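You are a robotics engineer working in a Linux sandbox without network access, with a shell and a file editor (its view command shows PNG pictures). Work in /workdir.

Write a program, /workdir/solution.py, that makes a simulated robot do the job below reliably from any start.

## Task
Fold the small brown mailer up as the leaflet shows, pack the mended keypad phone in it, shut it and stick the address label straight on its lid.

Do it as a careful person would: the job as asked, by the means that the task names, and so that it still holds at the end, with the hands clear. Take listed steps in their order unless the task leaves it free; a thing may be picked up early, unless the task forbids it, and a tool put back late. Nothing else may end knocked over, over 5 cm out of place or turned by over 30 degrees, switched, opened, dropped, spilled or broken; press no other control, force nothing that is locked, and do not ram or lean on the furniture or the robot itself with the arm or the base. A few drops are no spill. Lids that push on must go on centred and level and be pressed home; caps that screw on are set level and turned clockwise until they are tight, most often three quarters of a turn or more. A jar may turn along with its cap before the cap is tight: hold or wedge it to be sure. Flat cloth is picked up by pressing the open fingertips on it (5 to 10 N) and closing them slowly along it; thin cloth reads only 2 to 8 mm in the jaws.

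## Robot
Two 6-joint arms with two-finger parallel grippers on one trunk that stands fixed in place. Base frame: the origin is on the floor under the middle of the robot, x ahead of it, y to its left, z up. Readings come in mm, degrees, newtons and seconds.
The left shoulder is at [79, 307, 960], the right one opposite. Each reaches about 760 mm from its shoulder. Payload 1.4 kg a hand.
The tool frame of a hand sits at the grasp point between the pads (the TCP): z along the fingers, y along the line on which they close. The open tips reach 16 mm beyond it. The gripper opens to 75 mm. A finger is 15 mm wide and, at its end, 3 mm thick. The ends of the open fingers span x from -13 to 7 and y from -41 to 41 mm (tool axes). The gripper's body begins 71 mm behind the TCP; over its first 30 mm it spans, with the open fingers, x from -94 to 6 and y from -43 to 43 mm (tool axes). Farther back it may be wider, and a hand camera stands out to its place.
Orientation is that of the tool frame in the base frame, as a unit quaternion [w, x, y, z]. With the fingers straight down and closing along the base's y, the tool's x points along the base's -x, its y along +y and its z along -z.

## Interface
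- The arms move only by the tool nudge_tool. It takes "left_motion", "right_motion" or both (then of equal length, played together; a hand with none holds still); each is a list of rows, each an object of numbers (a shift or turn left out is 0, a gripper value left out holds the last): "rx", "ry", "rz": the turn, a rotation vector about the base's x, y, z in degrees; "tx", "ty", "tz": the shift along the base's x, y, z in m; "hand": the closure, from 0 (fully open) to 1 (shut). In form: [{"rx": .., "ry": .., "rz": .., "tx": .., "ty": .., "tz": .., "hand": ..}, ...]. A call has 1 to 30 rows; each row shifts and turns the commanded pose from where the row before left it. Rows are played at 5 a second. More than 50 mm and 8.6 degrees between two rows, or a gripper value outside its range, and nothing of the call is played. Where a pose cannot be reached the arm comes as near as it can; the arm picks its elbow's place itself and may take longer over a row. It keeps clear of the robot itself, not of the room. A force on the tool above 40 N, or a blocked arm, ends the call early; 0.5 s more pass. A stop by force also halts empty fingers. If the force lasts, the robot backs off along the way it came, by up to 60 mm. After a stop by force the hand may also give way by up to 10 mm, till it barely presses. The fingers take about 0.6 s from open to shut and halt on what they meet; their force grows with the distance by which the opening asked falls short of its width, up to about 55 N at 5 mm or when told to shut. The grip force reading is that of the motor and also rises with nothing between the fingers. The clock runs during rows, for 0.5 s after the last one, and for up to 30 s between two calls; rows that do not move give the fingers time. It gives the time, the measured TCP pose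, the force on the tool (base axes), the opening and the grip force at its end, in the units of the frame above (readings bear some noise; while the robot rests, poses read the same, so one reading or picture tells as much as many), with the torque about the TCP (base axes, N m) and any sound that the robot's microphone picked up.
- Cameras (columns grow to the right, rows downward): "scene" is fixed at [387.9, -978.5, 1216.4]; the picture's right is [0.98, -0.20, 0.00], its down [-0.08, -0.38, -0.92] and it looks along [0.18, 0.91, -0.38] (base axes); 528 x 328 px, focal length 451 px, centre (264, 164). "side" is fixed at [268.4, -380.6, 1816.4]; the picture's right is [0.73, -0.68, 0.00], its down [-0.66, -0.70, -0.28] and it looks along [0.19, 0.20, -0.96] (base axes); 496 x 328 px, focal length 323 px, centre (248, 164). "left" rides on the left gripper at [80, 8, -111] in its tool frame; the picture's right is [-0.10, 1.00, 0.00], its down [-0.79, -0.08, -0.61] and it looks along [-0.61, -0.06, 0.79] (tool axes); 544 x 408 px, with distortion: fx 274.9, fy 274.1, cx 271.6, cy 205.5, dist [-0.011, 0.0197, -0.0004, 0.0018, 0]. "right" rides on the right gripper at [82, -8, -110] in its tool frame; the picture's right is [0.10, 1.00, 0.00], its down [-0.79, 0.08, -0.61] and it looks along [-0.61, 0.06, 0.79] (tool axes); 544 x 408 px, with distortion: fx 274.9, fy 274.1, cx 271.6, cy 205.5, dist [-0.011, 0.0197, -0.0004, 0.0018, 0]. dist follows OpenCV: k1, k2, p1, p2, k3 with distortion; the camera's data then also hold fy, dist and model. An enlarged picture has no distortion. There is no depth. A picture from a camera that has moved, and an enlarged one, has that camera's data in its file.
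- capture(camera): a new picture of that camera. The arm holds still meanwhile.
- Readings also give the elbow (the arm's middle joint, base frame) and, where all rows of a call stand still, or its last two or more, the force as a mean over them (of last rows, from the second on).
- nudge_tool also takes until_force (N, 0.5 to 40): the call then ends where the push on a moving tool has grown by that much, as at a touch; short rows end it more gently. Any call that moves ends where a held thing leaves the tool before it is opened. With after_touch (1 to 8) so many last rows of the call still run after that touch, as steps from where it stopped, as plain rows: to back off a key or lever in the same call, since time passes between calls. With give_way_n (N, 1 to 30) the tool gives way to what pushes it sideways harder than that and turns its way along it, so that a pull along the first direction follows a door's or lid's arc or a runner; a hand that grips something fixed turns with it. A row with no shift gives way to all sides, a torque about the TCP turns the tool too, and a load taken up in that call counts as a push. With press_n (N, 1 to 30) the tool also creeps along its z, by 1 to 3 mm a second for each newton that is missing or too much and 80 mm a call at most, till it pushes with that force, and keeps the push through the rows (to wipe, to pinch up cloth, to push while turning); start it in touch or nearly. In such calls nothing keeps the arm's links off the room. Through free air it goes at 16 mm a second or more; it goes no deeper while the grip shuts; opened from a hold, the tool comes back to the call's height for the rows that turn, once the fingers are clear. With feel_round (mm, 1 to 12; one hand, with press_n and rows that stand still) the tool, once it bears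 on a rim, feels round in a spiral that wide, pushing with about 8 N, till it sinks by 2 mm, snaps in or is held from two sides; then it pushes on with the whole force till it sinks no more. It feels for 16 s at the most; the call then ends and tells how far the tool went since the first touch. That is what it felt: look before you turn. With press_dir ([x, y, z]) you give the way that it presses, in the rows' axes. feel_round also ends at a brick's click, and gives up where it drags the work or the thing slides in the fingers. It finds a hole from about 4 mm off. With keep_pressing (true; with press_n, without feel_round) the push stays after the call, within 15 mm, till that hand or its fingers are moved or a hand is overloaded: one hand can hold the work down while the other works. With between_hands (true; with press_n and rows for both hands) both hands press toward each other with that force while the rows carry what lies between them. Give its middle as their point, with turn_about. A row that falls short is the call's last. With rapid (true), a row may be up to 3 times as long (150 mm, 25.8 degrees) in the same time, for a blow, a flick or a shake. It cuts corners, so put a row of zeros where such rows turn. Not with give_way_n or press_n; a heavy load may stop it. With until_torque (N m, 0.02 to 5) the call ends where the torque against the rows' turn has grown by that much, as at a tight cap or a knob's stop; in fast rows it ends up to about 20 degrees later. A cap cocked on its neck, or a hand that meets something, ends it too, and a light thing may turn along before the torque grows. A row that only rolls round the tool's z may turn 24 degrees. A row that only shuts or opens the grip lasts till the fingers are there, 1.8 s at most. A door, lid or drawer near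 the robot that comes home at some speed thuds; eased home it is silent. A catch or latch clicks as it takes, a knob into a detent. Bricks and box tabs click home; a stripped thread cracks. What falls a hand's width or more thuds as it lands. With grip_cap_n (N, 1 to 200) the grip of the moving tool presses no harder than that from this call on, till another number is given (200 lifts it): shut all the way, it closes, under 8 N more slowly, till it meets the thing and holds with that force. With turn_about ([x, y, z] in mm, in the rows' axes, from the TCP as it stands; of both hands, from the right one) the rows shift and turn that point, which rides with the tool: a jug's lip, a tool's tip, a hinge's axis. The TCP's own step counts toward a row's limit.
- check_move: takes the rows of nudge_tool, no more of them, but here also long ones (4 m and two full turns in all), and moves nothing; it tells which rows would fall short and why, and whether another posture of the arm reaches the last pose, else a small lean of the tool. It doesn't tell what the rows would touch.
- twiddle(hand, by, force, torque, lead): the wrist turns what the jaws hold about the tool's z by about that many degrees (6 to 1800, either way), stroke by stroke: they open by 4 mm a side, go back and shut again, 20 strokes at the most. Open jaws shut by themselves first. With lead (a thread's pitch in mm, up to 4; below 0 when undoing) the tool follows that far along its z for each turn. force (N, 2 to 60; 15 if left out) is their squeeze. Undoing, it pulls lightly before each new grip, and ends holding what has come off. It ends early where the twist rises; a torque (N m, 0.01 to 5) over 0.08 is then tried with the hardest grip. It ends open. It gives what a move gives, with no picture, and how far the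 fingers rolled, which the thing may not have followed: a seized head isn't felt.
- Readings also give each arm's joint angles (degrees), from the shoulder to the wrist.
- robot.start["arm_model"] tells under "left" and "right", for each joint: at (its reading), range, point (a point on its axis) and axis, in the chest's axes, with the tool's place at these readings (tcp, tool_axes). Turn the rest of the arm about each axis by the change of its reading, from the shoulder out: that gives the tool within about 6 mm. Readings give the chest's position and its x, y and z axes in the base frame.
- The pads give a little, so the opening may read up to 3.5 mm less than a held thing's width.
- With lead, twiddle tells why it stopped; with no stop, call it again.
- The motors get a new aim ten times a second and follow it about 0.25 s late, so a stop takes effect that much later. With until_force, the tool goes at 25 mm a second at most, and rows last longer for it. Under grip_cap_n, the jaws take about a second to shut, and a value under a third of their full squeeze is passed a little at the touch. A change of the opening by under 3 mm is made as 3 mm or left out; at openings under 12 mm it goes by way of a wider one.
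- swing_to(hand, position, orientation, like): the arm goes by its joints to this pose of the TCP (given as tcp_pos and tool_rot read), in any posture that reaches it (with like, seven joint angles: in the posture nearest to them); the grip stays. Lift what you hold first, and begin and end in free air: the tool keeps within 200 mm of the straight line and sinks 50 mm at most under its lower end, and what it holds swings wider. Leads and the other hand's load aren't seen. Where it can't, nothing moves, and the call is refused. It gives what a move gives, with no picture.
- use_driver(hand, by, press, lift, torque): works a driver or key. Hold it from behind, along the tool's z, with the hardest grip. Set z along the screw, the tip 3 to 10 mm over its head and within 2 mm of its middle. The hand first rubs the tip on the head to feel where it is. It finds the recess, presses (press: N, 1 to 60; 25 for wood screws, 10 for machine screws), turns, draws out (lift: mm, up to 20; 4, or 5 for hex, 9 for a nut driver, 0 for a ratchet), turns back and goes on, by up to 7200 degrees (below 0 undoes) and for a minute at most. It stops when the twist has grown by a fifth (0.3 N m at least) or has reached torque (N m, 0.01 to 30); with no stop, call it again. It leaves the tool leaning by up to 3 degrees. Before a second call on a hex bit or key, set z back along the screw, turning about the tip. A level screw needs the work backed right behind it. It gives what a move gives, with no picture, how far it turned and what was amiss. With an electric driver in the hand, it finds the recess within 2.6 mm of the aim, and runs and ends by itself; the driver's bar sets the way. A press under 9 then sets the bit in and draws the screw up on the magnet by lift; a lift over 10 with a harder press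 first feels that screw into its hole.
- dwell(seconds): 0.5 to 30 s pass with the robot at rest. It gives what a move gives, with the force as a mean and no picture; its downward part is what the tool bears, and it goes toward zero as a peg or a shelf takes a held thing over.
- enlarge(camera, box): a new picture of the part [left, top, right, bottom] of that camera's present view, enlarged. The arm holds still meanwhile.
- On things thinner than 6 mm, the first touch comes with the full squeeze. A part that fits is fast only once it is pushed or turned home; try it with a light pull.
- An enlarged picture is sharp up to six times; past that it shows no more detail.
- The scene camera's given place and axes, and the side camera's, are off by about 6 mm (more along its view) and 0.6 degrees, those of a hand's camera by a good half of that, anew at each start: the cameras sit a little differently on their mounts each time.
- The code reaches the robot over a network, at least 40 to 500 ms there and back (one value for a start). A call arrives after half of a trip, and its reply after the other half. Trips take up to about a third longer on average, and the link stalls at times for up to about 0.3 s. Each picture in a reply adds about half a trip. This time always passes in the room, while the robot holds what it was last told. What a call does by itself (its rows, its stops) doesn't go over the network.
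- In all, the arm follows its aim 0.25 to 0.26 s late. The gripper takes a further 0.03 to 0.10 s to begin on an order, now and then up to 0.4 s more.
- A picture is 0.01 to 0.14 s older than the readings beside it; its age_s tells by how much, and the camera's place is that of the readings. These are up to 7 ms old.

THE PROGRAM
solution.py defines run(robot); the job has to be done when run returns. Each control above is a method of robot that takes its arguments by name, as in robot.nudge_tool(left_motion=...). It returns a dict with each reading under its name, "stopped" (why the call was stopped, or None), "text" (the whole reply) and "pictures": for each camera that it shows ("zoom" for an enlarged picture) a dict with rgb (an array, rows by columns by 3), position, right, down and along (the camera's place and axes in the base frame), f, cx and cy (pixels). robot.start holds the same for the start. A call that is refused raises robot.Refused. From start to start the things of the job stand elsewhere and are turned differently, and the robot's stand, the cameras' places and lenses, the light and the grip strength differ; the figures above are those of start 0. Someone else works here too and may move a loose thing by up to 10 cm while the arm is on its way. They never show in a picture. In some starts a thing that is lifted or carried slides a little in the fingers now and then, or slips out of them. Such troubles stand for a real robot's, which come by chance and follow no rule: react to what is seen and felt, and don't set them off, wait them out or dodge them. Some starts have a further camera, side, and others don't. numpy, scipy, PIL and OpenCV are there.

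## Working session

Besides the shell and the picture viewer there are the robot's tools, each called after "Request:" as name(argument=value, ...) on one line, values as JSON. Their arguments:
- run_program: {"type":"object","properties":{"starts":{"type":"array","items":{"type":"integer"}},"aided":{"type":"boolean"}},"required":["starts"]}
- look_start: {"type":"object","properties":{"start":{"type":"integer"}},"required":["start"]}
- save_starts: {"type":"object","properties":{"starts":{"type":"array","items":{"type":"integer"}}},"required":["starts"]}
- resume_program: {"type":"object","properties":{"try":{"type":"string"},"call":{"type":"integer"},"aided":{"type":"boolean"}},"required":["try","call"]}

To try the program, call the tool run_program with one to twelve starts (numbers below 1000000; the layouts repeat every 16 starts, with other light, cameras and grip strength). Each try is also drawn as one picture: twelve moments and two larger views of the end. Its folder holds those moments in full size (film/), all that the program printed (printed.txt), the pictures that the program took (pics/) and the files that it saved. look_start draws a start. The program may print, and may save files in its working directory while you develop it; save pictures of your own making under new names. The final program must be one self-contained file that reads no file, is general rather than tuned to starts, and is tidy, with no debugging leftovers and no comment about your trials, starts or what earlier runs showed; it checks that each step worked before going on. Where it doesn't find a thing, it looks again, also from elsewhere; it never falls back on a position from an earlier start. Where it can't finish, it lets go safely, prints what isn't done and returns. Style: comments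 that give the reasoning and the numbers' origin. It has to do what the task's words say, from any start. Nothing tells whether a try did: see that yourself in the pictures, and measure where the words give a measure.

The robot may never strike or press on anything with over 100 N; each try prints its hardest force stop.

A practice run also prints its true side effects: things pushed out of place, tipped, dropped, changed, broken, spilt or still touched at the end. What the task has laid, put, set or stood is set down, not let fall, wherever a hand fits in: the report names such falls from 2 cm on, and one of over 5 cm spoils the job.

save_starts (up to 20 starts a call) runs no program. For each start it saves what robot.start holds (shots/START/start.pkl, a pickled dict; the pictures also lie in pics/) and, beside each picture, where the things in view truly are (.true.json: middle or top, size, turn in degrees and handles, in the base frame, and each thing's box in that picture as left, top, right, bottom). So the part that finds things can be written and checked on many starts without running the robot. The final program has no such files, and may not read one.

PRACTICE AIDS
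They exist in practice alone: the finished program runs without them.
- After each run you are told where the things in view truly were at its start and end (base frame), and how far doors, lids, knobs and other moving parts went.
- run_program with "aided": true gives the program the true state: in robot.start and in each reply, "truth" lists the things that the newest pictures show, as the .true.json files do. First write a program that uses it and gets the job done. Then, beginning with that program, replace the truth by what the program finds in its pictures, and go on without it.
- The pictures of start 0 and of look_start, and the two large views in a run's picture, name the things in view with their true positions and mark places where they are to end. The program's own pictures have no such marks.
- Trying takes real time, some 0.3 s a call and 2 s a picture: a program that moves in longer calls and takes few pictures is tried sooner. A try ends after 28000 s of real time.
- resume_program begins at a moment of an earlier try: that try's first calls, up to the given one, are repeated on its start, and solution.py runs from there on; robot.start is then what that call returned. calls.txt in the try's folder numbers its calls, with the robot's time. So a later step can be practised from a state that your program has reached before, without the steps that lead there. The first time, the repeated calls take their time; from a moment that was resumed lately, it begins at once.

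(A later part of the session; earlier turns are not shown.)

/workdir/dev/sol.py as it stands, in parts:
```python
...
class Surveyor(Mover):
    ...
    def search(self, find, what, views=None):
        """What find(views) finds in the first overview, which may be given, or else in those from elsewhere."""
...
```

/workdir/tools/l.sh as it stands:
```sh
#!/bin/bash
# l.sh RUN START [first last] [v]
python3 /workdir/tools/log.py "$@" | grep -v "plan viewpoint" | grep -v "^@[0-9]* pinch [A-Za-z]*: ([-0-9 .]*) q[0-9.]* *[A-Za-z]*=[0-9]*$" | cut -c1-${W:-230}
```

Request:
run_program(starts=[32,41,19,34,23,28], aided=true)

```text
start 32: the program ran to its end; ended at 916 s after 512 calls; force stops 0; side effects: none; picture: runs/082_start32/film.png
truly, at the start (base frame, mm): small brown mailer middle [400.0, -111.0, 741.0], turned -90.0 degrees; mended keypad phone middle [604.0, 136.0, 748.0], turned -133.0 degrees; small brown mailer inside top [404.0, -111.0, 743.0], turned -90.0 degrees; address label middle [486.0, -431.0, 815.0], turned -94.0 degrees; small brown mailer right inner wall middle [400.0, -283.0, 741.0], turned to 0.0 degrees (shut 90.0, open 0.0); label feeder middle [524.0, -433.0, 777.0], turned -94.0 degrees; small brown mailer right front ear middle [323.0, -224.0, 741.0], turned to -0.0 degrees (shut 90.0, open 0.0); small brown mailer right wall top middle [400.0, -256.0, 741.0], turned to 0.0 degrees (shut 90.0, open 0.0); small brown mailer right outer wall middle [400.0, -228.0, 741.0], turned to 0.0 degrees (shut 90.0, open 0.0); small brown mailer left inner wall middle [400.0, 61.0, 741.0], turned to 0.0 degrees (shut 90.0, open 0.0); small brown mailer left wall top middle [400.0, 34.0, 741.0], turned to 0.0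 degrees (shut 90.0, open 0.0)
truly, at the end (base frame, mm): small brown mailer middle [396.0, -7.0, 741.0], turned -90.0 degrees; mended keypad phone middle [703.0, 140.0, 748.0], turned -133.0 degrees; small brown mailer inside top [400.0, -7.0, 743.0], turned -90.0 degrees; address label middle [486.0, -431.0, 815.0], turned -94.0 degrees; small brown mailer tuck flap middle [453.0, -8.0, 915.0], turned to -0.0 degrees (shut 90.0, open 0.0); small brown mailer right lid wing middle [451.0, -107.0, 843.0], turned to -1.2 degrees (shut 90.0, open 0.0); small brown mailer left lid wing middle [453.0, 91.0, 843.0], turned to -1.2 degrees (shut 90.0, open 0.0); small brown mailer right wall top middle [395.0, -98.0, 790.0], turned to 82.6 degrees (shut 90.0, open 0.0); small brown mailer left wall top middle [396.0, 83.0, 790.0], turned to 78.5 degrees (shut 90.0, open 0.0); small brown mailer lid middle [452.0, -8.0, 842.0], turned to -0.7 degrees (shut 90.0, open 0.0); small brown mailer left front ear middle [366.0, 83.0, 764.0], turned to 89.5 degrees (shut 90.0, open 0.0); small brown mailer right front ear middle [364.0, -97.0, 764.0], turned to 89.5 degrees (shut 90.0, open 0.0); small brown mailer left inner wall middle [396.0, 79.0, 767.0], turned to 100.5 degrees (shut 90.0, open 0.0); small brown mailer right inner wall middle [395.0, -94.0, 767.0], turned to 96.5 degrees (shut 90.0, open 0.0); small brown mailer left outer wall middle [396.0, 86.0, 766.0], turned to 89.5 degrees (shut 90.0, open 0.0); small brown mailer right outer wall middle [395.0, -101.0, 766.0], turned to 89.4 degrees (shut 90.0, open 0.0)
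truly, parts that move: small brown mailer right inner wall turns from 90 (shut) to 0 (open) degrees: 0 at the start, -0.1 to 98.2 on the way, 96.5 at the end; small brown mailer right front ear turns from 90 (shut) to 0 (open) degrees: -0 at the start, -11.8 to 147.7 on the way, 89.5 at the end; small brown mailer right wall top turns from 90 (shut) to 0 (open) degrees: 0 at the start, -0.1 to 99 on the way, 82.6 at the end; small brown mailer right outer wall turns from 90 (shut) to 0 (open) degrees: 0 at the start, -0.1 to 90.6 on the way, 89.4 at the end; small brown mailer left inner wall turns from 90 (shut) to 0 (open) degrees: 0 at the start, 0 to 125.7 on the way, 100.5 at the end; small brown mailer left wall top turns from 90 (shut) to 0 (open) degrees: 0 at the start, -0.1 to 80.2 on the way, 78.5 at the end; small brown mailer front wall turns from 90 (shut) to 0 (open) degrees: 0 at the start, 0 to 140.2 on the way, 89.4 at the end; small brown mailer right back ear turns from 90 (shut) to 0 (open) degrees: 0 at the start, 0 to 143.7 on the way, 89.5 at the end
Not done: the phone is not packed, the lid is not shut, the label is not on the lid

start 41: the program ran to its end; ended at 332 s after 185 calls; force stops 0; side effects: none; picture: runs/082_start41/film.png
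truly, at the start (base frame, mm): small brown mailer middle [444.0, 127.0, 741.0], turned -108.0 degrees; mended keypad phone middle [413.0, 360.0, 748.0], turned -151.0 degrees; small brown mailer inside top [447.0, 126.0, 743.0], turned -108.0 degrees; address label middle [382.0, -178.0, 815.0], turned -95.0 degrees; small brown mailer right front ear middle [335.0, 44.0, 741.0], turned to -0.0 degrees (shut 90.0, open 0.0); small brown mailer right inner wall middle [390.0, -36.0, 741.0], turned to 0.0 degrees (shut 90.0, open 0.0); small brown mailer right wall top middle [398.0, -10.0, 741.0], turned to 0.0 degrees (shut 90.0, open 0.0); small brown mailer right outer wall middle [407.0, 16.0, 741.0], turned to 0.0 degrees (shut 90.0, open 0.0); label feeder middle [420.0, -181.0, 777.0], turned -95.0 degrees; small brown mailer left front ear middle [406.0, 259.0, 741.0], turned to -0.0 degrees (shut 90.0, open 0.0); small brown mailer right back ear middle [481.0, -4.0, 741.0], turned to 0.0 degrees (shut 90.0, open 0.0); small brown mailer front wall middle [370.0, 152.0, 741.0], turned to 0.0 degrees (shut 90.0, open 0.0); small brown mailer left outer wall middle [480.0, 239.0, 741.0], turned to 0.0 degrees (shut 90.0, open 0.0); small brown mailer left wall top middle [489.0, 265.0, 741.0], turned to 0.0 degrees (shut 90.0, open 0.0); small brown mailer left inner wall middle [497.0, 290.0, 741.0], turned to 0.0 degrees (shut 90.0, open 0.0); small brown mailer right lid wing middle [560.0, -16.0, 741.0], turned to 0.0 degrees (shut 90.0, open 0.0)
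truly, at the end (base frame, mm): small brown mailer middle [430.0, 79.0, 742.0], turned -103.0 degrees; mended keypad phone middle [413.0, 360.0, 748.0], turned -151.0 degrees; small brown mailer inside top [433.0, 78.0, 743.0], turned -103.0 degrees; address label middle [382.0, -178.0, 815.0], turned -95.0 degrees; small brown mailer left wall top middle [462.0, 220.0, 742.0], turned to 0.3 degrees (shut 90.0, open 0.0); small brown mailer left outer wall middle [455.0, 194.0, 741.0], turned to -0.0 degrees (shut 90.0, open 0.0); small brown mailer left inner wall middle [467.0, 246.0, 742.0], turned to 0.2 degrees (shut 90.0, open 0.0); small brown mailer left front ear middle [380.0, 206.0, 742.0], turned to 0.0 degrees (shut 90.0, open 0.0); small brown mailer left back ear middle [529.0, 172.0, 742.0], turned to 0.0 degrees (shut 90.0, open 0.0); small brown mailer right lid wing middle [560.0, -52.0, 742.0], turned to 0.0 degrees (shut 90.0, open 0.0); small brown mailer front wall middle [354.0, 96.0, 742.0], turned to 0.1 degrees (shut 90.0, open 0.0); small brown mailer back wall middle [506.0, 62.0, 742.0], turned to 0.0 degrees (shut 90.0, open 0.0); small brown mailer left lid wing middle [604.0, 141.0, 742.0], turned to 0.0 degrees (shut 90.0, open 0.0); small brown mailer right back ear middle [479.0, -48.0, 742.0], turned to 0.0 degrees (shut 90.0, open 0.0); small brown mailer lid middle [580.0, 45.0, 742.0], turned to 0.1 degrees (shut 90.0, open 0.0); small brown mailer tuck flap middle [651.0, 29.0, 742.0], turned to 0.0 degrees (shut 90.0, open 0.0)
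truly, parts that move: small brown mailer right front ear turns from 90 (shut) to 0 (open) degrees: -0 at the start, -0 to -0 on the way, 0 at the end; small brown mailer right inner wall turns from 90 (shut) to 0 (open) degrees: 0 at the start, -0.1 to 0 on the way, -0.1 at the end; small brown mailer right wall top turns from 90 (shut) to 0 (open) degrees: 0 at the start, 0 to 0.1 on the way, 0 at the end; small brown mailer right outer wall turns from 90 (shut) to 0 (open) degrees: 0 at the start, 0 to 0 on the way, 0 at the end; small brown mailer left front ear turns from 90 (shut) to 0 (open) degrees: -0 at the start, -0 to -0 on the way, 0 at the end; small brown mailer right back ear turns from 90 (shut) to 0 (open) degrees: 0 at the start, 0 to 0 on the way, 0 at the end; small brown mailer front wall turns from 90 (shut) to 0 (open) degrees: 0 at the start, 0 to 0.1 on the way, 0.1 at the end; small brown mailer left outer wall turns from 90 (shut) to 0 (open) degrees: 0 at the start, 0 to 0 on the way, -0 at the end
Not done: the mailer is not folded up, the phone is not packed, the lid is not shut, the label is not on the lid

start 19: the program ran to its end; ended at 1874 s after 898 calls; force stops 3, the hardest at 40 N; side effects: none; picture: runs/082_start19/film.png
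truly, at the start (base frame, mm): small brown mailer middle [346.0, -104.0, 741.0], turned 108.0 degrees; mended keypad phone middle [341.0, 186.0, 748.0], turned 172.0 degrees; small brown mailer inside top [343.0, -105.0, 743.0], turned 108.0 degrees; address label middle [389.0, -367.0, 815.0], turned -98.0 degrees; small brown mailer right inner wall middle [294.0, 60.0, 741.0], turned to 0.0 degrees (shut 90.0, open 0.0); small brown mailer left back ear middle [308.0, -235.0, 741.0], turned to 0.0 degrees (shut 90.0, open 0.0); small brown mailer right wall top middle [302.0, 34.0, 741.0], turned to 0.0 degrees (shut 90.0, open 0.0); small brown mailer right outer wall middle [310.0, 8.0, 741.0], turned to -0.0 degrees (shut 90.0, open 0.0); small brown mailer left wall top middle [391.0, -242.0, 741.0], turned to 0.0 degrees (shut 90.0, open 0.0); small brown mailer left inner wall middle [399.0, -267.0, 741.0], turned to 0.0 degrees (shut 90.0, open 0.0); small brown mailer left outer wall middle [383.0, -216.0, 741.0], turned to -0.0 degrees (shut 90.0, open 0.0); label feeder middle [427.0, -372.0, 777.0], turned -98.0 degrees; small brown mailer right back ear middle [239.0, -20.0, 741.0], turned to 0.0 degrees (shut 90.0, open 0.0); small brown mailer left lid wing middle [228.0, -246.0, 741.0], turned to 0.0 degrees (shut 90.0, open 0.0); small brown mailer right front ear middle [385.0, 27.0, 741.0], turned to -0.0 degrees (shut 90.0, open 0.0); small brown mailer back wall middle [272.0, -128.0, 741.0], turned to -0.0 degrees (shut 90.0, open 0.0)
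truly, at the end (base frame, mm): small brown mailer middle [419.0, 8.0, 741.0], turned -94.0 degrees; mended keypad phone middle [412.0, 7.0, 751.0], turned 85.0 degrees; small brown mailer inside top [423.0, 7.0, 743.0], turned -94.0 degrees; address label middle [418.0, -10.0, 789.0], turned -95.0 degrees; label feeder middle [427.0, -372.0, 777.0], turned -98.0 degrees; small brown mailer left wall top middle [425.0, 98.0, 789.0], turned to 93.6 degrees (shut 90.0, open 0.0); small brown mailer right wall top middle [412.0, -82.0, 790.0], turned to 79.7 degrees (shut 90.0, open 0.0); small brown mailer left front ear middle [395.0, 100.0, 764.0], turned to 89.5 degrees (shut 90.0, open 0.0); small brown mailer left outer wall middle [426.0, 101.0, 766.0], turned to 89.4 degrees (shut 90.0, open 0.0); small brown mailer right front ear middle [381.0, -80.0, 764.0], turned to 89.5 degrees (shut 90.0, open 0.0); small brown mailer right outer wall middle [411.0, -86.0, 766.0], turned to 89.5 degrees (shut 90.0, open 0.0); small brown mailer left inner wall middle [425.0, 94.0, 766.0], turned to 85.5 degrees (shut 90.0, open 0.0); small brown mailer left lid wing middle [425.0, 90.0, 770.0], turned to 88.6 degrees (shut 90.0, open 0.0); small brown mailer right inner wall middle [412.0, -79.0, 767.0], turned to 99.3 degrees (shut 90.0, open 0.0); small brown mailer right lid wing middle [412.0, -75.0, 770.0], turned to 88.7 degrees (shut 90.0, open 0.0); small brown mailer right back ear middle [442.0, -85.0, 764.0], turned to 89.5 degrees (shut 90.0, open 0.0)
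truly, parts that move: small brown mailer right inner wall turns from 90 (shut) to 0 (open) degrees: 0 at the start, 0 to 125.7 on the way, 99.3 at the end; small brown mailer left back ear turns from 90 (shut) to 0 (open) degrees: 0 at the start, 0 to 144.1 on the way, 89.5 at the end; small brown mailer right wall top turns from 90 (shut) to 0 (open) degrees: 0 at the start, -1.3 to 81.6 on the way, 79.7 at the end; small brown mailer right outer wall turns from 90 (shut) to 0 (open) degrees: -0 at the start, -0.1 to 90.7 on the way, 89.5 at the end; small brown mailer left wall top turns from 90 (shut) to 0 (open) degrees: 0 at the start, -0.1 to 94.7 on the way, 93.6 at the end; small brown mailer left inner wall turns from 90 (shut) to 0 (open) degrees: 0 at the start, 0 to 107 on the way, 85.5 at the end; small brown mailer left outer wall turns from 90 (shut) to 0 (open) degrees: -0 at the start, -0.1 to 90.9 on the way, 89.4 at the end; small brown mailer right back ear turns from 90 (shut) to 0 (open) degrees: 0 at the start, 0 to 144.6 on the way, 89.5 at the end
Done.

start 34: the program ran to its end; ended at 1910 s after 891 calls; force stops 1, the hardest at 42 N; side effects: none; picture: runs/082_start34/film.png
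truly, at the start (base frame, mm): small brown mailer middle [384.0, 17.0, 741.0], turned 117.0 degrees; mended keypad phone middle [402.0, 243.0, 748.0], turned -157.0 degrees; small brown mailer inside top [380.0, 15.0, 743.0], turned 117.0 degrees; address label middle [354.0, -321.0, 815.0], turned -101.0 degrees; small brown mailer left lid wing middle [289.0, -141.0, 741.0], turned to 0.0 degrees (shut 90.0, open 0.0); small brown mailer left back ear middle [366.0, -118.0, 741.0], turned to 0.0 degrees (shut 90.0, open 0.0); small brown mailer lid middle [246.0, -52.0, 741.0], turned to -0.0 degrees (shut 90.0, open 0.0); small brown mailer back wall middle [314.0, -18.0, 741.0], turned to -0.0 degrees (shut 90.0, open 0.0); small brown mailer tuck flap middle [181.0, -85.0, 741.0], turned to -0.0 degrees (shut 90.0, open 0.0); small brown mailer left outer wall middle [437.0, -88.0, 741.0], turned to -0.0 degrees (shut 90.0, open 0.0); small brown mailer left wall top middle [449.0, -112.0, 741.0], turned to 0.0 degrees (shut 90.0, open 0.0); label feeder middle [391.0, -328.0, 777.0], turned -101.0 degrees; small brown mailer left inner wall middle [461.0, -136.0, 741.0], turned to 0.0 degrees (shut 90.0, open 0.0); small brown mailer right lid wing middle [200.0, 36.0, 741.0], turned to 0.0 degrees (shut 90.0, open 0.0); small brown mailer left front ear middle [503.0, -50.0, 741.0], turned to -0.0 degrees (shut 90.0, open 0.0); small brown mailer right back ear middle [264.0, 84.0, 741.0], turned to 0.0 degrees (shut 90.0, open 0.0)
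truly, at the end (base frame, mm): small brown mailer middle [414.0, 15.0, 741.0], turned -86.0 degrees; mended keypad phone middle [411.0, 17.0, 751.0], turned 94.0 degrees; small brown mailer inside top [418.0, 15.0, 743.0], turned -86.0 degrees; address label middle [416.0, -8.0, 789.0], turned -86.0 degrees; label feeder middle [391.0, -328.0, 777.0], turned -101.0 degrees; small brown mailer left wall top middle [407.0, 105.0, 790.0], turned to 78.9 degrees (shut 90.0, open 0.0); small brown mailer left front ear middle [377.0, 103.0, 765.0], turned to 89.5 degrees (shut 90.0, open 0.0); small brown mailer left outer wall middle [407.0, 108.0, 766.0], turned to 89.5 degrees (shut 90.0, open 0.0); small brown mailer left inner wall middle [408.0, 101.0, 767.0], turned to 100.1 degrees (shut 90.0, open 0.0); small brown mailer right wall top middle [421.0, -75.0, 790.0], turned to 85.4 degrees (shut 90.0, open 0.0); small brown mailer left lid wing middle [408.0, 97.0, 770.0], turned to 88.7 degrees (shut 90.0, open 0.0); small brown mailer right front ear middle [391.0, -77.0, 765.0], turned to 89.4 degrees (shut 90.0, open 0.0); small brown mailer left back ear middle [438.0, 107.0, 764.0], turned to 89.5 degrees (shut 90.0, open 0.0); small brown mailer right outer wall middle [422.0, -78.0, 766.0], turned to 89.4 degrees (shut 90.0, open 0.0); small brown mailer right inner wall middle [421.0, -71.0, 767.0], turned to 93.7 degrees (shut 90.0, open 0.0); small brown mailer right lid wing middle [421.0, -67.0, 770.0], turned to 88.6 degrees (shut 90.0, open 0.0)
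truly, parts that move: small brown mailer left lid wing turns from 90 (shut) to 0 (open) degrees: 0 at the start, -8.3 to 145.5 on the way, 88.7 at the end; small brown mailer left back ear turns from 90 (shut) to 0 (open) degrees: 0 at the start, 0 to 144.5 on the way, 89.5 at the end; small brown mailer lid turns from 90 (shut) to 0 (open) degrees: -0 at the start, -15.9 to 91.5 on the way, 91.3 at the end; small brown mailer back wall turns from 90 (shut) to 0 (open) degrees: -0 at the start, -0.1 to 130.9 on the way, 91.3 at the end; small brown mailer tuck flap turns from 90 (shut) to 0 (open) degrees: -0 at the start, -4.6 to 135.1 on the way, 88.2 at the end; small brown mailer left outer wall turns from 90 (shut) to 0 (open) degrees: -0 at the start, -0.1 to 90.6 on the way, 89.5 at the end; small brown mailer left wall top turns from 90 (shut) to 0 (open) degrees: 0 at the start, 0 to 81 on the way, 78.9 at the end; small brown mailer left inner wall turns from 90 (shut) to 0 (open) degrees: 0 at the start, 0 to 125.6 on the way, 100.1 at the end
Done.

start 23: the program ran to its end; ended at 1536 s after 752 calls; force stops 1, the hardest at 40 N; side effects: none; picture: runs/082_start23/film.png
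truly, at the start (base frame, mm): small brown mailer middle [355.0, 56.0, 741.0], turned 58.0 degrees; mended keypad phone middle [546.0, 286.0, 748.0], turned -52.0 degrees; small brown mailer inside top [351.0, 58.0, 743.0], turned 58.0 degrees; address label middle [309.0, -272.0, 815.0], turned -115.0 degrees; small brown mailer left inner wall middle [263.0, -90.0, 741.0], turned to 0.0 degrees (shut 90.0, open 0.0); small brown mailer left wall top middle [277.0, -67.0, 741.0], turned to 0.0 degrees (shut 90.0, open 0.0); small brown mailer left front ear middle [359.0, -81.0, 741.0], turned to -0.0 degrees (shut 90.0, open 0.0); small brown mailer left outer wall middle [292.0, -44.0, 741.0], turned to 0.0 degrees (shut 90.0, open 0.0); label feeder middle [344.0, -288.0, 777.0], turned -115.0 degrees; small brown mailer left back ear middle [229.0, 1.0, 741.0], turned to 0.0 degrees (shut 90.0, open 0.0); small brown mailer front wall middle [420.0, 14.0, 741.0], turned to 0.0 degrees (shut 90.0, open 0.0); small brown mailer back wall middle [289.0, 97.0, 741.0], turned to -0.0 degrees (shut 90.0, open 0.0); small brown mailer left lid wing middle [170.0, 55.0, 741.0], turned to 0.0 degrees (shut 90.0, open 0.0); small brown mailer lid middle [224.0, 138.0, 741.0], turned to -0.0 degrees (shut 90.0, open 0.0); small brown mailer right front ear middle [480.0, 110.0, 741.0], turned to -0.0 degrees (shut 90.0, open 0.0); small brown mailer right outer wall middle [418.0, 155.0, 741.0], turned to -0.0 degrees (shut 90.0, open 0.0)
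truly, at the end (base frame, mm): small brown mailer middle [404.0, 14.0, 741.0], turned -86.0 degrees; mended keypad phone middle [401.0, 15.0, 751.0], turned -87.0 degrees; small brown mailer inside top [408.0, 15.0, 743.0], turned -86.0 degrees; address label middle [408.0, -5.0, 789.0], turned -86.0 degrees; label feeder middle [342.0, -286.0, 777.0], turned -115.0 degrees; small brown mailer left wall top middle [398.0, 104.0, 790.0], turned to 77.5 degrees (shut 90.0, open 0.0); small brown mailer left front ear middle [367.0, 102.0, 765.0], turned to 89.5 degrees (shut 90.0, open 0.0); small brown mailer right wall top middle [411.0, -75.0, 790.0], turned to 77.4 degrees (shut 90.0, open 0.0); small brown mailer left outer wall middle [397.0, 108.0, 766.0], turned to 89.6 degrees (shut 90.0, open 0.0); small brown mailer right front ear middle [380.0, -78.0, 765.0], turned to 89.5 degrees (shut 90.0, open 0.0); small brown mailer left inner wall middle [398.0, 101.0, 767.0], turned to 101.5 degrees (shut 90.0, open 0.0); small brown mailer left lid wing middle [398.0, 97.0, 770.0], turned to 88.7 degrees (shut 90.0, open 0.0); small brown mailer right outer wall middle [411.0, -79.0, 766.0], turned to 89.6 degrees (shut 90.0, open 0.0); small brown mailer left back ear middle [428.0, 107.0, 764.0], turned to 89.5 degrees (shut 90.0, open 0.0); small brown mailer right inner wall middle [411.0, -72.0, 767.0], turned to 101.5 degrees (shut 90.0, open 0.0); small brown mailer right lid wing middle [410.0, -68.0, 770.0], turned to 88.7 degrees (shut 90.0, open 0.0)
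truly, parts that move: small brown mailer left inner wall turns from 90 (shut) to 0 (open) degrees: 0 at the start, -0.1 to 130.5 on the way, 101.5 at the end; small brown mailer left wall top turns from 90 (shut) to 0 (open) degrees: 0 at the start, 0 to 79.4 on the way, 77.5 at the end; small brown mailer left front ear turns from 90 (shut) to 0 (open) degrees: -0 at the start, -22.2 to 149.2 on the way, 89.5 at the end; small brown mailer left outer wall turns from 90 (shut) to 0 (open) degrees: 0 at the start, -0.1 to 90.6 on the way, 89.6 at the end; small brown mailer left back ear turns from 90 (shut) to 0 (open) degrees: 0 at the start, 0 to 145.3 on the way, 89.5 at the end; small brown mailer front wall turns from 90 (shut) to 0 (open) degrees: 0 at the start, -0.1 to 144.1 on the way, 89.2 at the end; small brown mailer back wall turns from 90 (shut) to 0 (open) degrees: -0 at the start, -0 to 127.5 on the way, 91.3 at the end; small brown mailer left lid wing turns from 90 (shut) to 0 (open) degrees: 0 at the start, -5 to 145 on the way, 88.7 at the end
Done.

start 28: the program ran to its end; ended at 1220 s after 607 calls; force stops 0; side effects: none; picture: runs/082_start28/film.png
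truly, at the start (base frame, mm): small brown mailer middle [448.0, 25.0, 741.0], turned -177.0 degrees; mended keypad phone middle [474.0, 295.0, 748.0], turned 178.0 degrees; small brown mailer inside top [448.0, 21.0, 743.0], turned -177.0 degrees; address label middle [604.0, -274.0, 815.0], turned -76.0 degrees; small brown mailer tuck flap middle [458.0, -202.0, 741.0], turned to 0.0 degrees (shut 90.0, open 0.0); small brown mailer right lid wing middle [356.0, -135.0, 741.0], turned to 0.0 degrees (shut 90.0, open 0.0); label feeder middle [641.0, -264.0, 777.0], turned -76.0 degrees
truly, at the end (base frame, mm): small brown mailer middle [412.0, -7.0, 741.0], turned -95.0 degrees; mended keypad phone middle [407.0, -12.0, 751.0], turned 84.0 degrees; small brown mailer inside top [416.0, -7.0, 743.0], turned -95.0 degrees; address label middle [410.0, -25.0, 789.0], turned -95.0 degrees; small brown mailer right wall top middle [404.0, -97.0, 790.0], turned to 85.1 degrees (shut 90.0, open 0.0); small brown mailer right front ear middle [374.0, -94.0, 765.0], turned to 89.4 degrees (shut 90.0, open 0.0); small brown mailer right outer wall middle [404.0, -100.0, 766.0], turned to 89.4 degrees (shut 90.0, open 0.0); small brown mailer left wall top middle [419.0, 83.0, 790.0], turned to 78.0 degrees (shut 90.0, open 0.0); small brown mailer right inner wall middle [405.0, -93.0, 767.0], turned to 94.0 degrees (shut 90.0, open 0.0); small brown mailer right lid wing middle [405.0, -89.0, 770.0], turned to 88.7 degrees (shut 90.0, open 0.0); small brown mailer left front ear middle [388.0, 86.0, 765.0], turned to 89.5 degrees (shut 90.0, open 0.0); small brown mailer right back ear middle [434.0, -99.0, 764.0], turned to 89.5 degrees (shut 90.0, open 0.0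); small brown mailer left outer wall middle [419.0, 86.0, 766.0], turned to 89.5 degrees (shut 90.0, open 0.0); small brown mailer left inner wall middle [419.0, 79.0, 767.0], turned to 101.0 degrees (shut 90.0, open 0.0); small brown mailer left lid wing middle [418.0, 75.0, 770.0], turned to 88.7 degrees (shut 90.0, open 0.0); small brown mailer left back ear middle [449.0, 81.0, 764.0], turned to 89.5 degrees (shut 90.0, open 0.0)
truly, parts that move: small brown mailer tuck flap turns from 90 (shut) to 0 (open) degrees: 0 at the start, -11.5 to 128 on the way, 88.3 at the end; small brown mailer right lid wing turns from 90 (shut) to 0 (open) degrees: 0 at the start, -4.7 to 145.8 on the way, 88.7 at the end; small brown mailer right front ear turns from 90 (shut) to 0 (open) degrees: -0 at the start, -7.3 to 151.5 on the way, 89.4 at the end; small brown mailer right back ear turns from 90 (shut) to 0 (open) degrees: 0 at the start, -0.1 to 143.4 on the way, 89.5 at the end; small brown mailer front wall turns from 90 (shut) to 0 (open) degrees: 0 at the start, -0.1 to 138 on the way, 89.2 at the end; small brown mailer lid turns from 90 (shut) to 0 (open) degrees: -0 at the start, -13.1 to 91.2 on the way, 91.2 at the end; small brown mailer right wall top turns from 90 (shut) to 0 (open) degrees: -0 at the start, -0.1 to 93.2 on the way, 85.1 at the end; small brown mailer right outer wall turns from 90 (shut) to 0 (open) degrees: -0 at the start, -0.1 to 90.6 on the way, 89.4 at the end
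Done.
```

```bash
cd /workdir; cat > tools/walls.py <<'E'
import sys,re,glob
for f in sorted(glob.glob('/workdir/runs/%s_start*/verbose.txt'%sys.argv[1])):
    out=None
    for l in list(open(f,errors='ignore'))+['>>']:
        if l.startswith('>>'):
            if out and len(out)>1: print(*out)
            out=[f.split('/')[3].replace('start','')] if 'roll_side -1' in l else None
        elif out is not None:
            m=re.match(r'\s+~ (\w+)',l)
            g=lambda k:(re.search(r' %s=(-?\d+)'%k,l) or [0,'?'])[1]
            if m and m[1]!='guided': out.append('%s:%s/%s%s'%(m[1][:3],g('front'),g('back'),'t'+g('Ltop') if m[1] in('rolled','squeezed') else ''))
            if 'click' in l: out.append('CLICK')
E
python3 tools/walls.py 082; W=260 tools/l.sh 082 32 | (head -3; echo ...; tail -7); echo; W=200 tools/l.sh 082 41 | tail -12
```

```text
082_19 pre:82/92 pre:82/93 roc:86/92 roc:?/93 upr:?/92 eas:?/85 squ:?/83t72 CLICK rol:?/84t80
082_19 upr:?/? squ:?/?t82 rol:?/?t94 squ:?/?t94
082_19 upr:?/? squ:?/?t94
082_23 pre:86/93 roc:93/81 roc:81/93 upr:82/92 eas:?/90 squ:82/86t57 CLICK rol:83/86t79
082_28 pre:84/90 pre:82/93 pre:84/93 roc:92/88 roc:?/93 upr:?/92 eas:?/88 squ:?/88t56 CLICK rol:83/88t80
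082_32 pre:80/90 roc:90/83 roc:?/93 upr:?/92 eas:79/81 squ:80/81t56 rol:82/82t68 eas:82/81 squ:82/81t60 rol:83/83t77 eas:83/81 squ:83/82t62 CLICK rol:83/83t80
082_34 pre:82/86 roc:92/79 roc:?/93 upr:?/92 eas:78/80 squ:80/80t56 rol:82/82t68 eas:82/82 squ:82/82t59 rol:82/82t75 eas:82/82 squ:?/82t60 rol:?/83t76
082_34 pre:?/91 roc:?/81 roc:?/93 upr:?/91 eas:?/80 squ:81/81t57 rol:82/82t72 eas:82/82 squ:82/82t62 rol:83/83t79 CLICK eas:?/86 squ:?/82t71 CLICK rol:?/83t81
082_34 upr:?/?
 blank [391.8 -102.4 -92 ] 0.78; bench 286.0 244.0 [754.2 -150.8 -82 ] phone [612.9 133.1 47.2] label [492.9 -433.9 -94.7]; (407 -113 -90.) 
@49 pinch Lin: station [407.1 -113.1 -90.4] 12.0 -> (0.0, ([410, 10, -88])) 1; plan carry_phone left reach -10; move phone [321 205 60]; FAILED the phone is not where it was; (407 -113 -90.)  phone found [710.5 135.3 46.7];
@66 pinch Lin: station [407.2 -112.9 -90.2] 12.0 -> (0.0, ([410, 10, -88])) 1; plan carry_phone left reach -65; no place for the phone -46 4; way 20; (418 -10 -88.) 
...

 blank [470.4 127.6 -108 ] 0.63; blank [470.4 127.6 -108 ] 0.63; blank [470.4 127.6 -108 ] 0.61; bench 270.0 448.0 [690 101.4 -94 ] phone [402.2 360.8 28.7] label [373.3 -177.7 -95.2]; (432 128 -108.)
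@121 pinch Lin: station [432 128.1 -108.1] 28.0 -> ((8.0), ([410, 10, -88])) 14; way 0; (416 81 -102.)  (418 80 -102.) 
@140 pinch Lin: station [417.8 80.1 -102.1] 20.0 -> ((8.0), ([410, 10, -88])) 14; way 0; route right reach -12 close_views; FAILED the right arm does not reach; FAILED the right arm does not reach; FA
```

```bash
cd /workdir; cut -c1-200 runs/082_start41/log.txt | head -30; echo ....; tail -12 runs/082_start41/log.txt | cut -c1-200; echo; echo 32; tail -22 runs/082_start32/log.txt | cut -c1-200
```

```text
  blank [ 470.4  127.6 -108. ] 0.63
  misfits [0.5 0.5 0.2 0.2 0.3 0.4 0.6 0.4 0.8 0.5 0.3]
  blank [ 470.4  127.6 -108. ] 0.63
  misfits [0.3 0.4 0.6 1.1 0.2 0.4 1.6 0.3 0.3 0.6 1. ]
  blank [ 470.4  127.6 -108. ] 0.61
  misfits [0.5 0.9 0.3 0.4 0.2 0.7 0.5 0.2 0.3 0.3 0.9 0.3]
  bench 270.0 448.0 [690.  101.4 -94. ] phone [402.2 360.8  28.7] label [ 373.3 -177.7  -95.2]
[#120 t212 wall162 cpu18] [ 432.  128. -108.] q1.00  
>> pinch Lin @121
  station [ 432.   128.1 -108.1] 28.0 -> (np.float64(8.0), array([410,  10, -88])) 14
  way 0
  foothold [-160.   10.    0.] 0 4
  foothold [60. 30.  0.] 1 -1
[#135 t244 wall201 cpu23] [ 416.   81. -102.] q1.00  
[#139 t252 wall211 cpu27] [ 418.   80. -102.] q1.00  
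>> pinch Lin @140
  station [ 417.8   80.1 -102.1] 20.0 -> (np.float64(8.0), array([410,  10, -88])) 14
  way 0
  foothold [-180.   10.    0.] 0 21
  foothold [120.  70.   0.] 0 -3
  route right reach -12 close_views
  FAILED the right arm does not reach
  FAILED the right arm does not reach
  FAILED the right arm does not reach
  route right reach -17 close_views
  FAILED the right arm does not reach
  FAILED the right arm does not reach
  FAILED the right arm does not reach
  route right reach -17 close_views
  FAILED the right arm does not reach
....
    ~~~~~~~~~~~~~^^^^^^^^^^^^^^^^^^^^^^^^^^^^^^^^^^^^^^^^^^^^^^^^^^^^^^^^^^^^^^^^^^^^^^^^^^^^^^^^^^^^^^^^^^^^^^^^
  File "solution.py", line 725, in together
    self.rig.play(full, **options)
    ~~~~~~~~~~~~~^^^^^^^^^^^^^^^^^
  File "solution.py", line 468, in play
    plans = {arm: arm.plan(path, loads) for arm, (path, _, loads) in moves.items()}
                  ~~~~~~~~^^^^^^^^^^^^^
  File "solution.py", line 414, in plan
    raise Failed(f"the {self.name} arm does not reach")
<run_path>.Failed: the right arm does not reach

END #185 t332 wall267 cpu30

32
  plan carry_phone left [-28   0   0] reach -65 tuck 6 leaflet 7
  plan carry_phone left [-28   0   0] reach -65 Ltop -16 Lout -15
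  no place for the phone -40 6
  plan carry_phone left [-28   6   0] reach -65 Rin -11 Rout -9
  FAILED no room for the left hand (reach)
[#494 t898 wall1058 cpu159] [403. -10. -91.] q0.99  Lout=89 Rout=89 back=88 front=88
  FAILED the phone is not to be seen
Traceback (most recent call last):
  File "/workdir/dev/devtools.py", line 101, in dev_run
    job.finish()
    ~~~~~~~~~~^^
  File "solution.py", line 2566, in finish
    self.take_stock(mishaps > 0)
    ~~~~~~~~~~~~~~~^^^^^^^^^^^^^
  File "solution.py", line 2549, in take_stock
    self.note_phone(self.search(find_phone, "phone"))
                    ~~~~~~~~~~~^^^^^^^^^^^^^^^^^^^^^
  File "solution.py", line 1354, in search
    raise Lost(f"the {what} is not to be seen")
<run_path>.Lost: the phone is not to be seen

END #512 t915 wall1075 cpu160
```

```bash
cd /workdir; cat src/70_survey.py | sed -n 1,122p | cut -c1-200
```

```text
# ---------------------------------------------------------------------------------------------------- looking round
OVERVIEWS = [((5, 190), (35, 190)), ((15, 300), (42, 300)), ((-5, 130), (25, 130))]


class Surveyor(Mover):
    """Finds the things on the bench."""

    def picture(self, arm):
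        return View(self.rig.call("capture", camera=arm.name)["pictures"][arm.name], arm.pose() @ arm.mount)

    def overview(self, *stands):
        """Pictures from high over each half of the bench. stands: how far the hands tip back, and how far out they are."""
        views = []
        for back, out in stands:
            self.travel_both({side: place(AHEAD @ hand_turn(side, (0, back, 0)), (290 + 2 * back, -out * side, 980))
                              for side in HANDS}, 0, cap=20, rest=2)
            views += [self.picture(arm) for arm in self.arms.values()]
        return views

    def calibration_poses(self, arm, count, seed):
        """Poses that see the blank from 200 to 290 mm above it, with joint angles as unlike each other as can be."""
        rng, n = np.random.default_rng(seed), 1500
        R = AHEAD @ hand_turn(arm.side, rng.uniform((-20, -15, -30), (45, 45, 110), (n, 3)))
        sight = R @ (-0.45, 0, 0.89)  # a little above the middle of the picture, where the fingers are not
        target = apply(self.M, (0, 30, 0)) + lifted(rng.uniform(-40, 40, (n, 2)))
        T = place(R, target + sight * (rng.uniform(200, 290, n) / sight[:, 2])[:, None], arm.mount[:3, 3])
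        x, y, z = T[:, :3, 3].T
        T = T[(z > 870) & (z < 1050) & (x > 200) & (x < 500) & (np.abs(y) < 330)]  # above the feeder, short of the leaflet
        T = T[self.spare(arm, T[:, None], 0, other=self.standing(self.arms[-arm.side])) > 5][:60]
        if len(T) < count:
            raise Failed("the blank lies where the cameras cannot see it well")
        q = np.array([arm.chain.inverse(t, arm.q)[0] for t in T])
        scaled = (q - q.mean(0)) / q.std(0)
        chosen = [np.argmax((scaled ** 2).sum(1))]
        while len(chosen) < count:
            chosen.append(np.argmax(np.min([((scaled - scaled[k]) ** 2).sum(1) for k in chosen], 0)))
        return T[sorted(chosen, key=lambda k: q[k, 5])]

    def parking(self, side):
        return place(AHEAD @ hand_turn(side, (10, 5, 20)), (320, self.M[1, 3] / 2 - 320 * side, 940))

    def park(self):
        self.travel_both({side: self.parking(side) for side in HANDS}, 0, cap=20, rest=0)

    def calibrate(self, seed):
        """Calibrates both arms on the flat blank. Tells whether the pictures agree; they do not if it has been moved."""
        sightings = []
        for side, arm in self.arms.items():
            aside = place(AHEAD @ hand_turn(-side, (10, 10, 20)), (290, 420 * side, 960))
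            self.travel_both({-side: aside, side: arm.goal}, 0)
            for T in self.calibration_poses(arm, 7, seed):
                self.travel(arm, T, rest=2)
                fit = camera_from_blank(self.picture(arm), self.M)
                if fit:
                    sightings.append((arm, arm.bent(), *fit))
        self.M, misfits = calibrate_arms(self.arms, self.M, sightings)
        dev_log("  misfits", misfits)  #DEV
        if (misfits < 3).sum() >= 12:
            return True
        for arm in self.arms.values():
            arm.calibrate(UNCALIBRATED)
        return False

    def note_phone(self, phone):
        self.phone, self.blocks["phone"] = phone, (shift(phone, EZ * PHONE[2] / 2), PHONE / 2)

    def note_label(self, label):
        self.label = label
        self.blocks["feeder"] = (label @ pose(None, (0, LABEL_OUT, -FEEDER[2] / 2)), FEEDER / 2)
        self.blocks["label"] = (label, np.r_[LABEL / 2, 1])

    def search(self, find, what, views=None):
        """What find(views) finds in the first overview, which may be given, or else in those from elsewhere."""
        for stands in OVERVIEWS:
            found = find(views or self.overview(*stands))
            if found is not None:
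                return found
            views = None
        raise Lost(f"the {what} is not to be seen")

    def survey(self):
        for arm in self.arms.values():
            self.rig.anchor(arm)
        for attempt in range(4):
            try:
                self.M = self.search(find_blank, "flat mailer")
                if self.calibrate(attempt):
                    break
            except Failed as failure:
                dev_log("  FAILED", failure)  #DEV
                continue
        else:
            raise Lost("the arms could not be calibrated on the flat mailer")
        views = self.overview(*OVERVIEWS[0])
        dev_gauge(self)  #DEV
        dev_dump("overview2", views, self.M)  #DEV
        self.near, self.left, foot = self.search(lambda views: find_bench(views, self.M), "leaflet", views)
        board = foot @ about((0, 0, 0), EX, LEAFLET_SLOPE) @ pose(None, (0, LEAFLET[1] / 2, -40))
        self.blocks["leaflet"] = (board, np.r_[LEAFLET / 2, 40])
        self.note_phone(self.search(find_phone, "phone", views))
        self.note_label(self.search(find_label, "label", views))
        dev_log("  bench", self.near, self.left, xy_yaw(foot), "phone", xy_yaw(self.phone), "label", xy_yaw(self.label))  #DEV

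    def viewpoint(self, arm, target, like, other=()):
        """A pose that has the target in the upper part of the picture, above the fingers. like: hand_tilt and distance."""
        def make(x):
            R = AHEAD @ hand_tilt(arm.side, x[:, 0], x[:, 1])
            camera = target - R @ (-sin(15), 0, cos(15)) * x[:, 2:]
            return inv(self.M) @ place(R, camera, arm.mount[:3, 3])[:, None]

        return self.M @ self.best(arm, make, like, [15, 25, 60], 0, other=other)[0][0]

    def close_views(self, tilt, azimuth, distance):
        """Each hand sees the mailer aslant from its own side."""
        height = max(apply(F, lifted(PANELS[name].outline.points))[:, 2].max() for name, F in frames(self.angles).items())
        target = apply(self.M, (0, 45 if self.angles["back"] < 50 else 5, min(height / 3, 45)))
        left = self.viewpoint(self.arms[-1], target, [tilt, azimuth, distance])
        right = self.viewpoint(self.arms[1], target, [tilt, azimuth, distance], swept(self.arms[-1], [left], 0))
        self.travel_both({-1: left, 1: right}, 0, cap=20, rest=2)
        return [self.picture(arm) for arm in self.arms.values()]
```

```bash
cd /workdir; W=330 tools/l.sh 082 19 | grep -A9 -m1 "roll_side" | cut -c1-330; echo; W=330 tools/l.sh 082 34 | grep -A6 -m1 "roll_side" | cut -c1-330
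```

```text
@510 roll_side -1: !left the tool; !click; (401 -8 -90.) Lout=90 back=87 front=87 Lin=0 Lbear=0 Lfear=0
@570 pinch Rin: (404 3 -91.) Rin=27 front=90
@583 lift_side 1: (403 2 -91.) Rout=43 Rtop=0
@607 roll_side 1: !left the tool; !click; (403 1 -92.) Rout=89 Rin=0 Rbear=0 Rfear=0
@653 pack: phone lies [-1.9 -4.7 -1.6]; (399 0 -93.) 
@669 fold_wing 1: (396 -2 -94.) Rwing=81
@686 fold_wing -1: (394 -0 -92.) Lwing=83 <Rwing=80(85!)>
@703 fold_tuck: (396 -0 -92.) back=90 lid=-5 tuck=57
@720 shut_lid: (405 -7 -91.) Lbear=88 Lfear=87 Lin=104 Lout=78 Ltop=88 lid=86 tuck=90 <Lout=78(90!)> <Ltop=88(79!)> <Lwing=83(89!)> <Rwing=81(89!)>
@752 flatten_wing -1: plan left bench -171; plan left reach -243; FAILED no room for the left hand (bench); (404 -8 -91.) Rout=93 <Lout=77(90!)> <Ltop=89(79!)> <Lwing=83(89!)> <Rwing=81(89!)>

@420 roll_side -1: (401 69 -86.) Lin=76 Lout=52 Ltop=36 back=75 front=81 <Ltop=36(42!)>
@506 roll_side -1: !left the tool; !click; (398 55 -86.) Lout=90 Lwing=5 back=87 front=86 Lin=0 Lbear=0 Lfear=0 Ltop=0
@584 lift_side 1: (396 56 -86.) Rin=23 Rout=43
@608 roll_side 1: move phone [245 265 90]; phone lies [3.9 -2 -180 ]; (396 56 -86.) Rfear=86
@625 roll_side 1: !left the tool; !click; (397 57 -86.) Rout=89 Rin=0 Rbear=0 Rfear=0
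@668 pack: phone lies [-2.2 -0 -0.6]; (396 56 -86.) 
@684 fold_wing 1: station [396.3 56 -86.1] inf -> (0.0, ([410, 10, -88])) 1; way 109; (406 17 -87.) 
```

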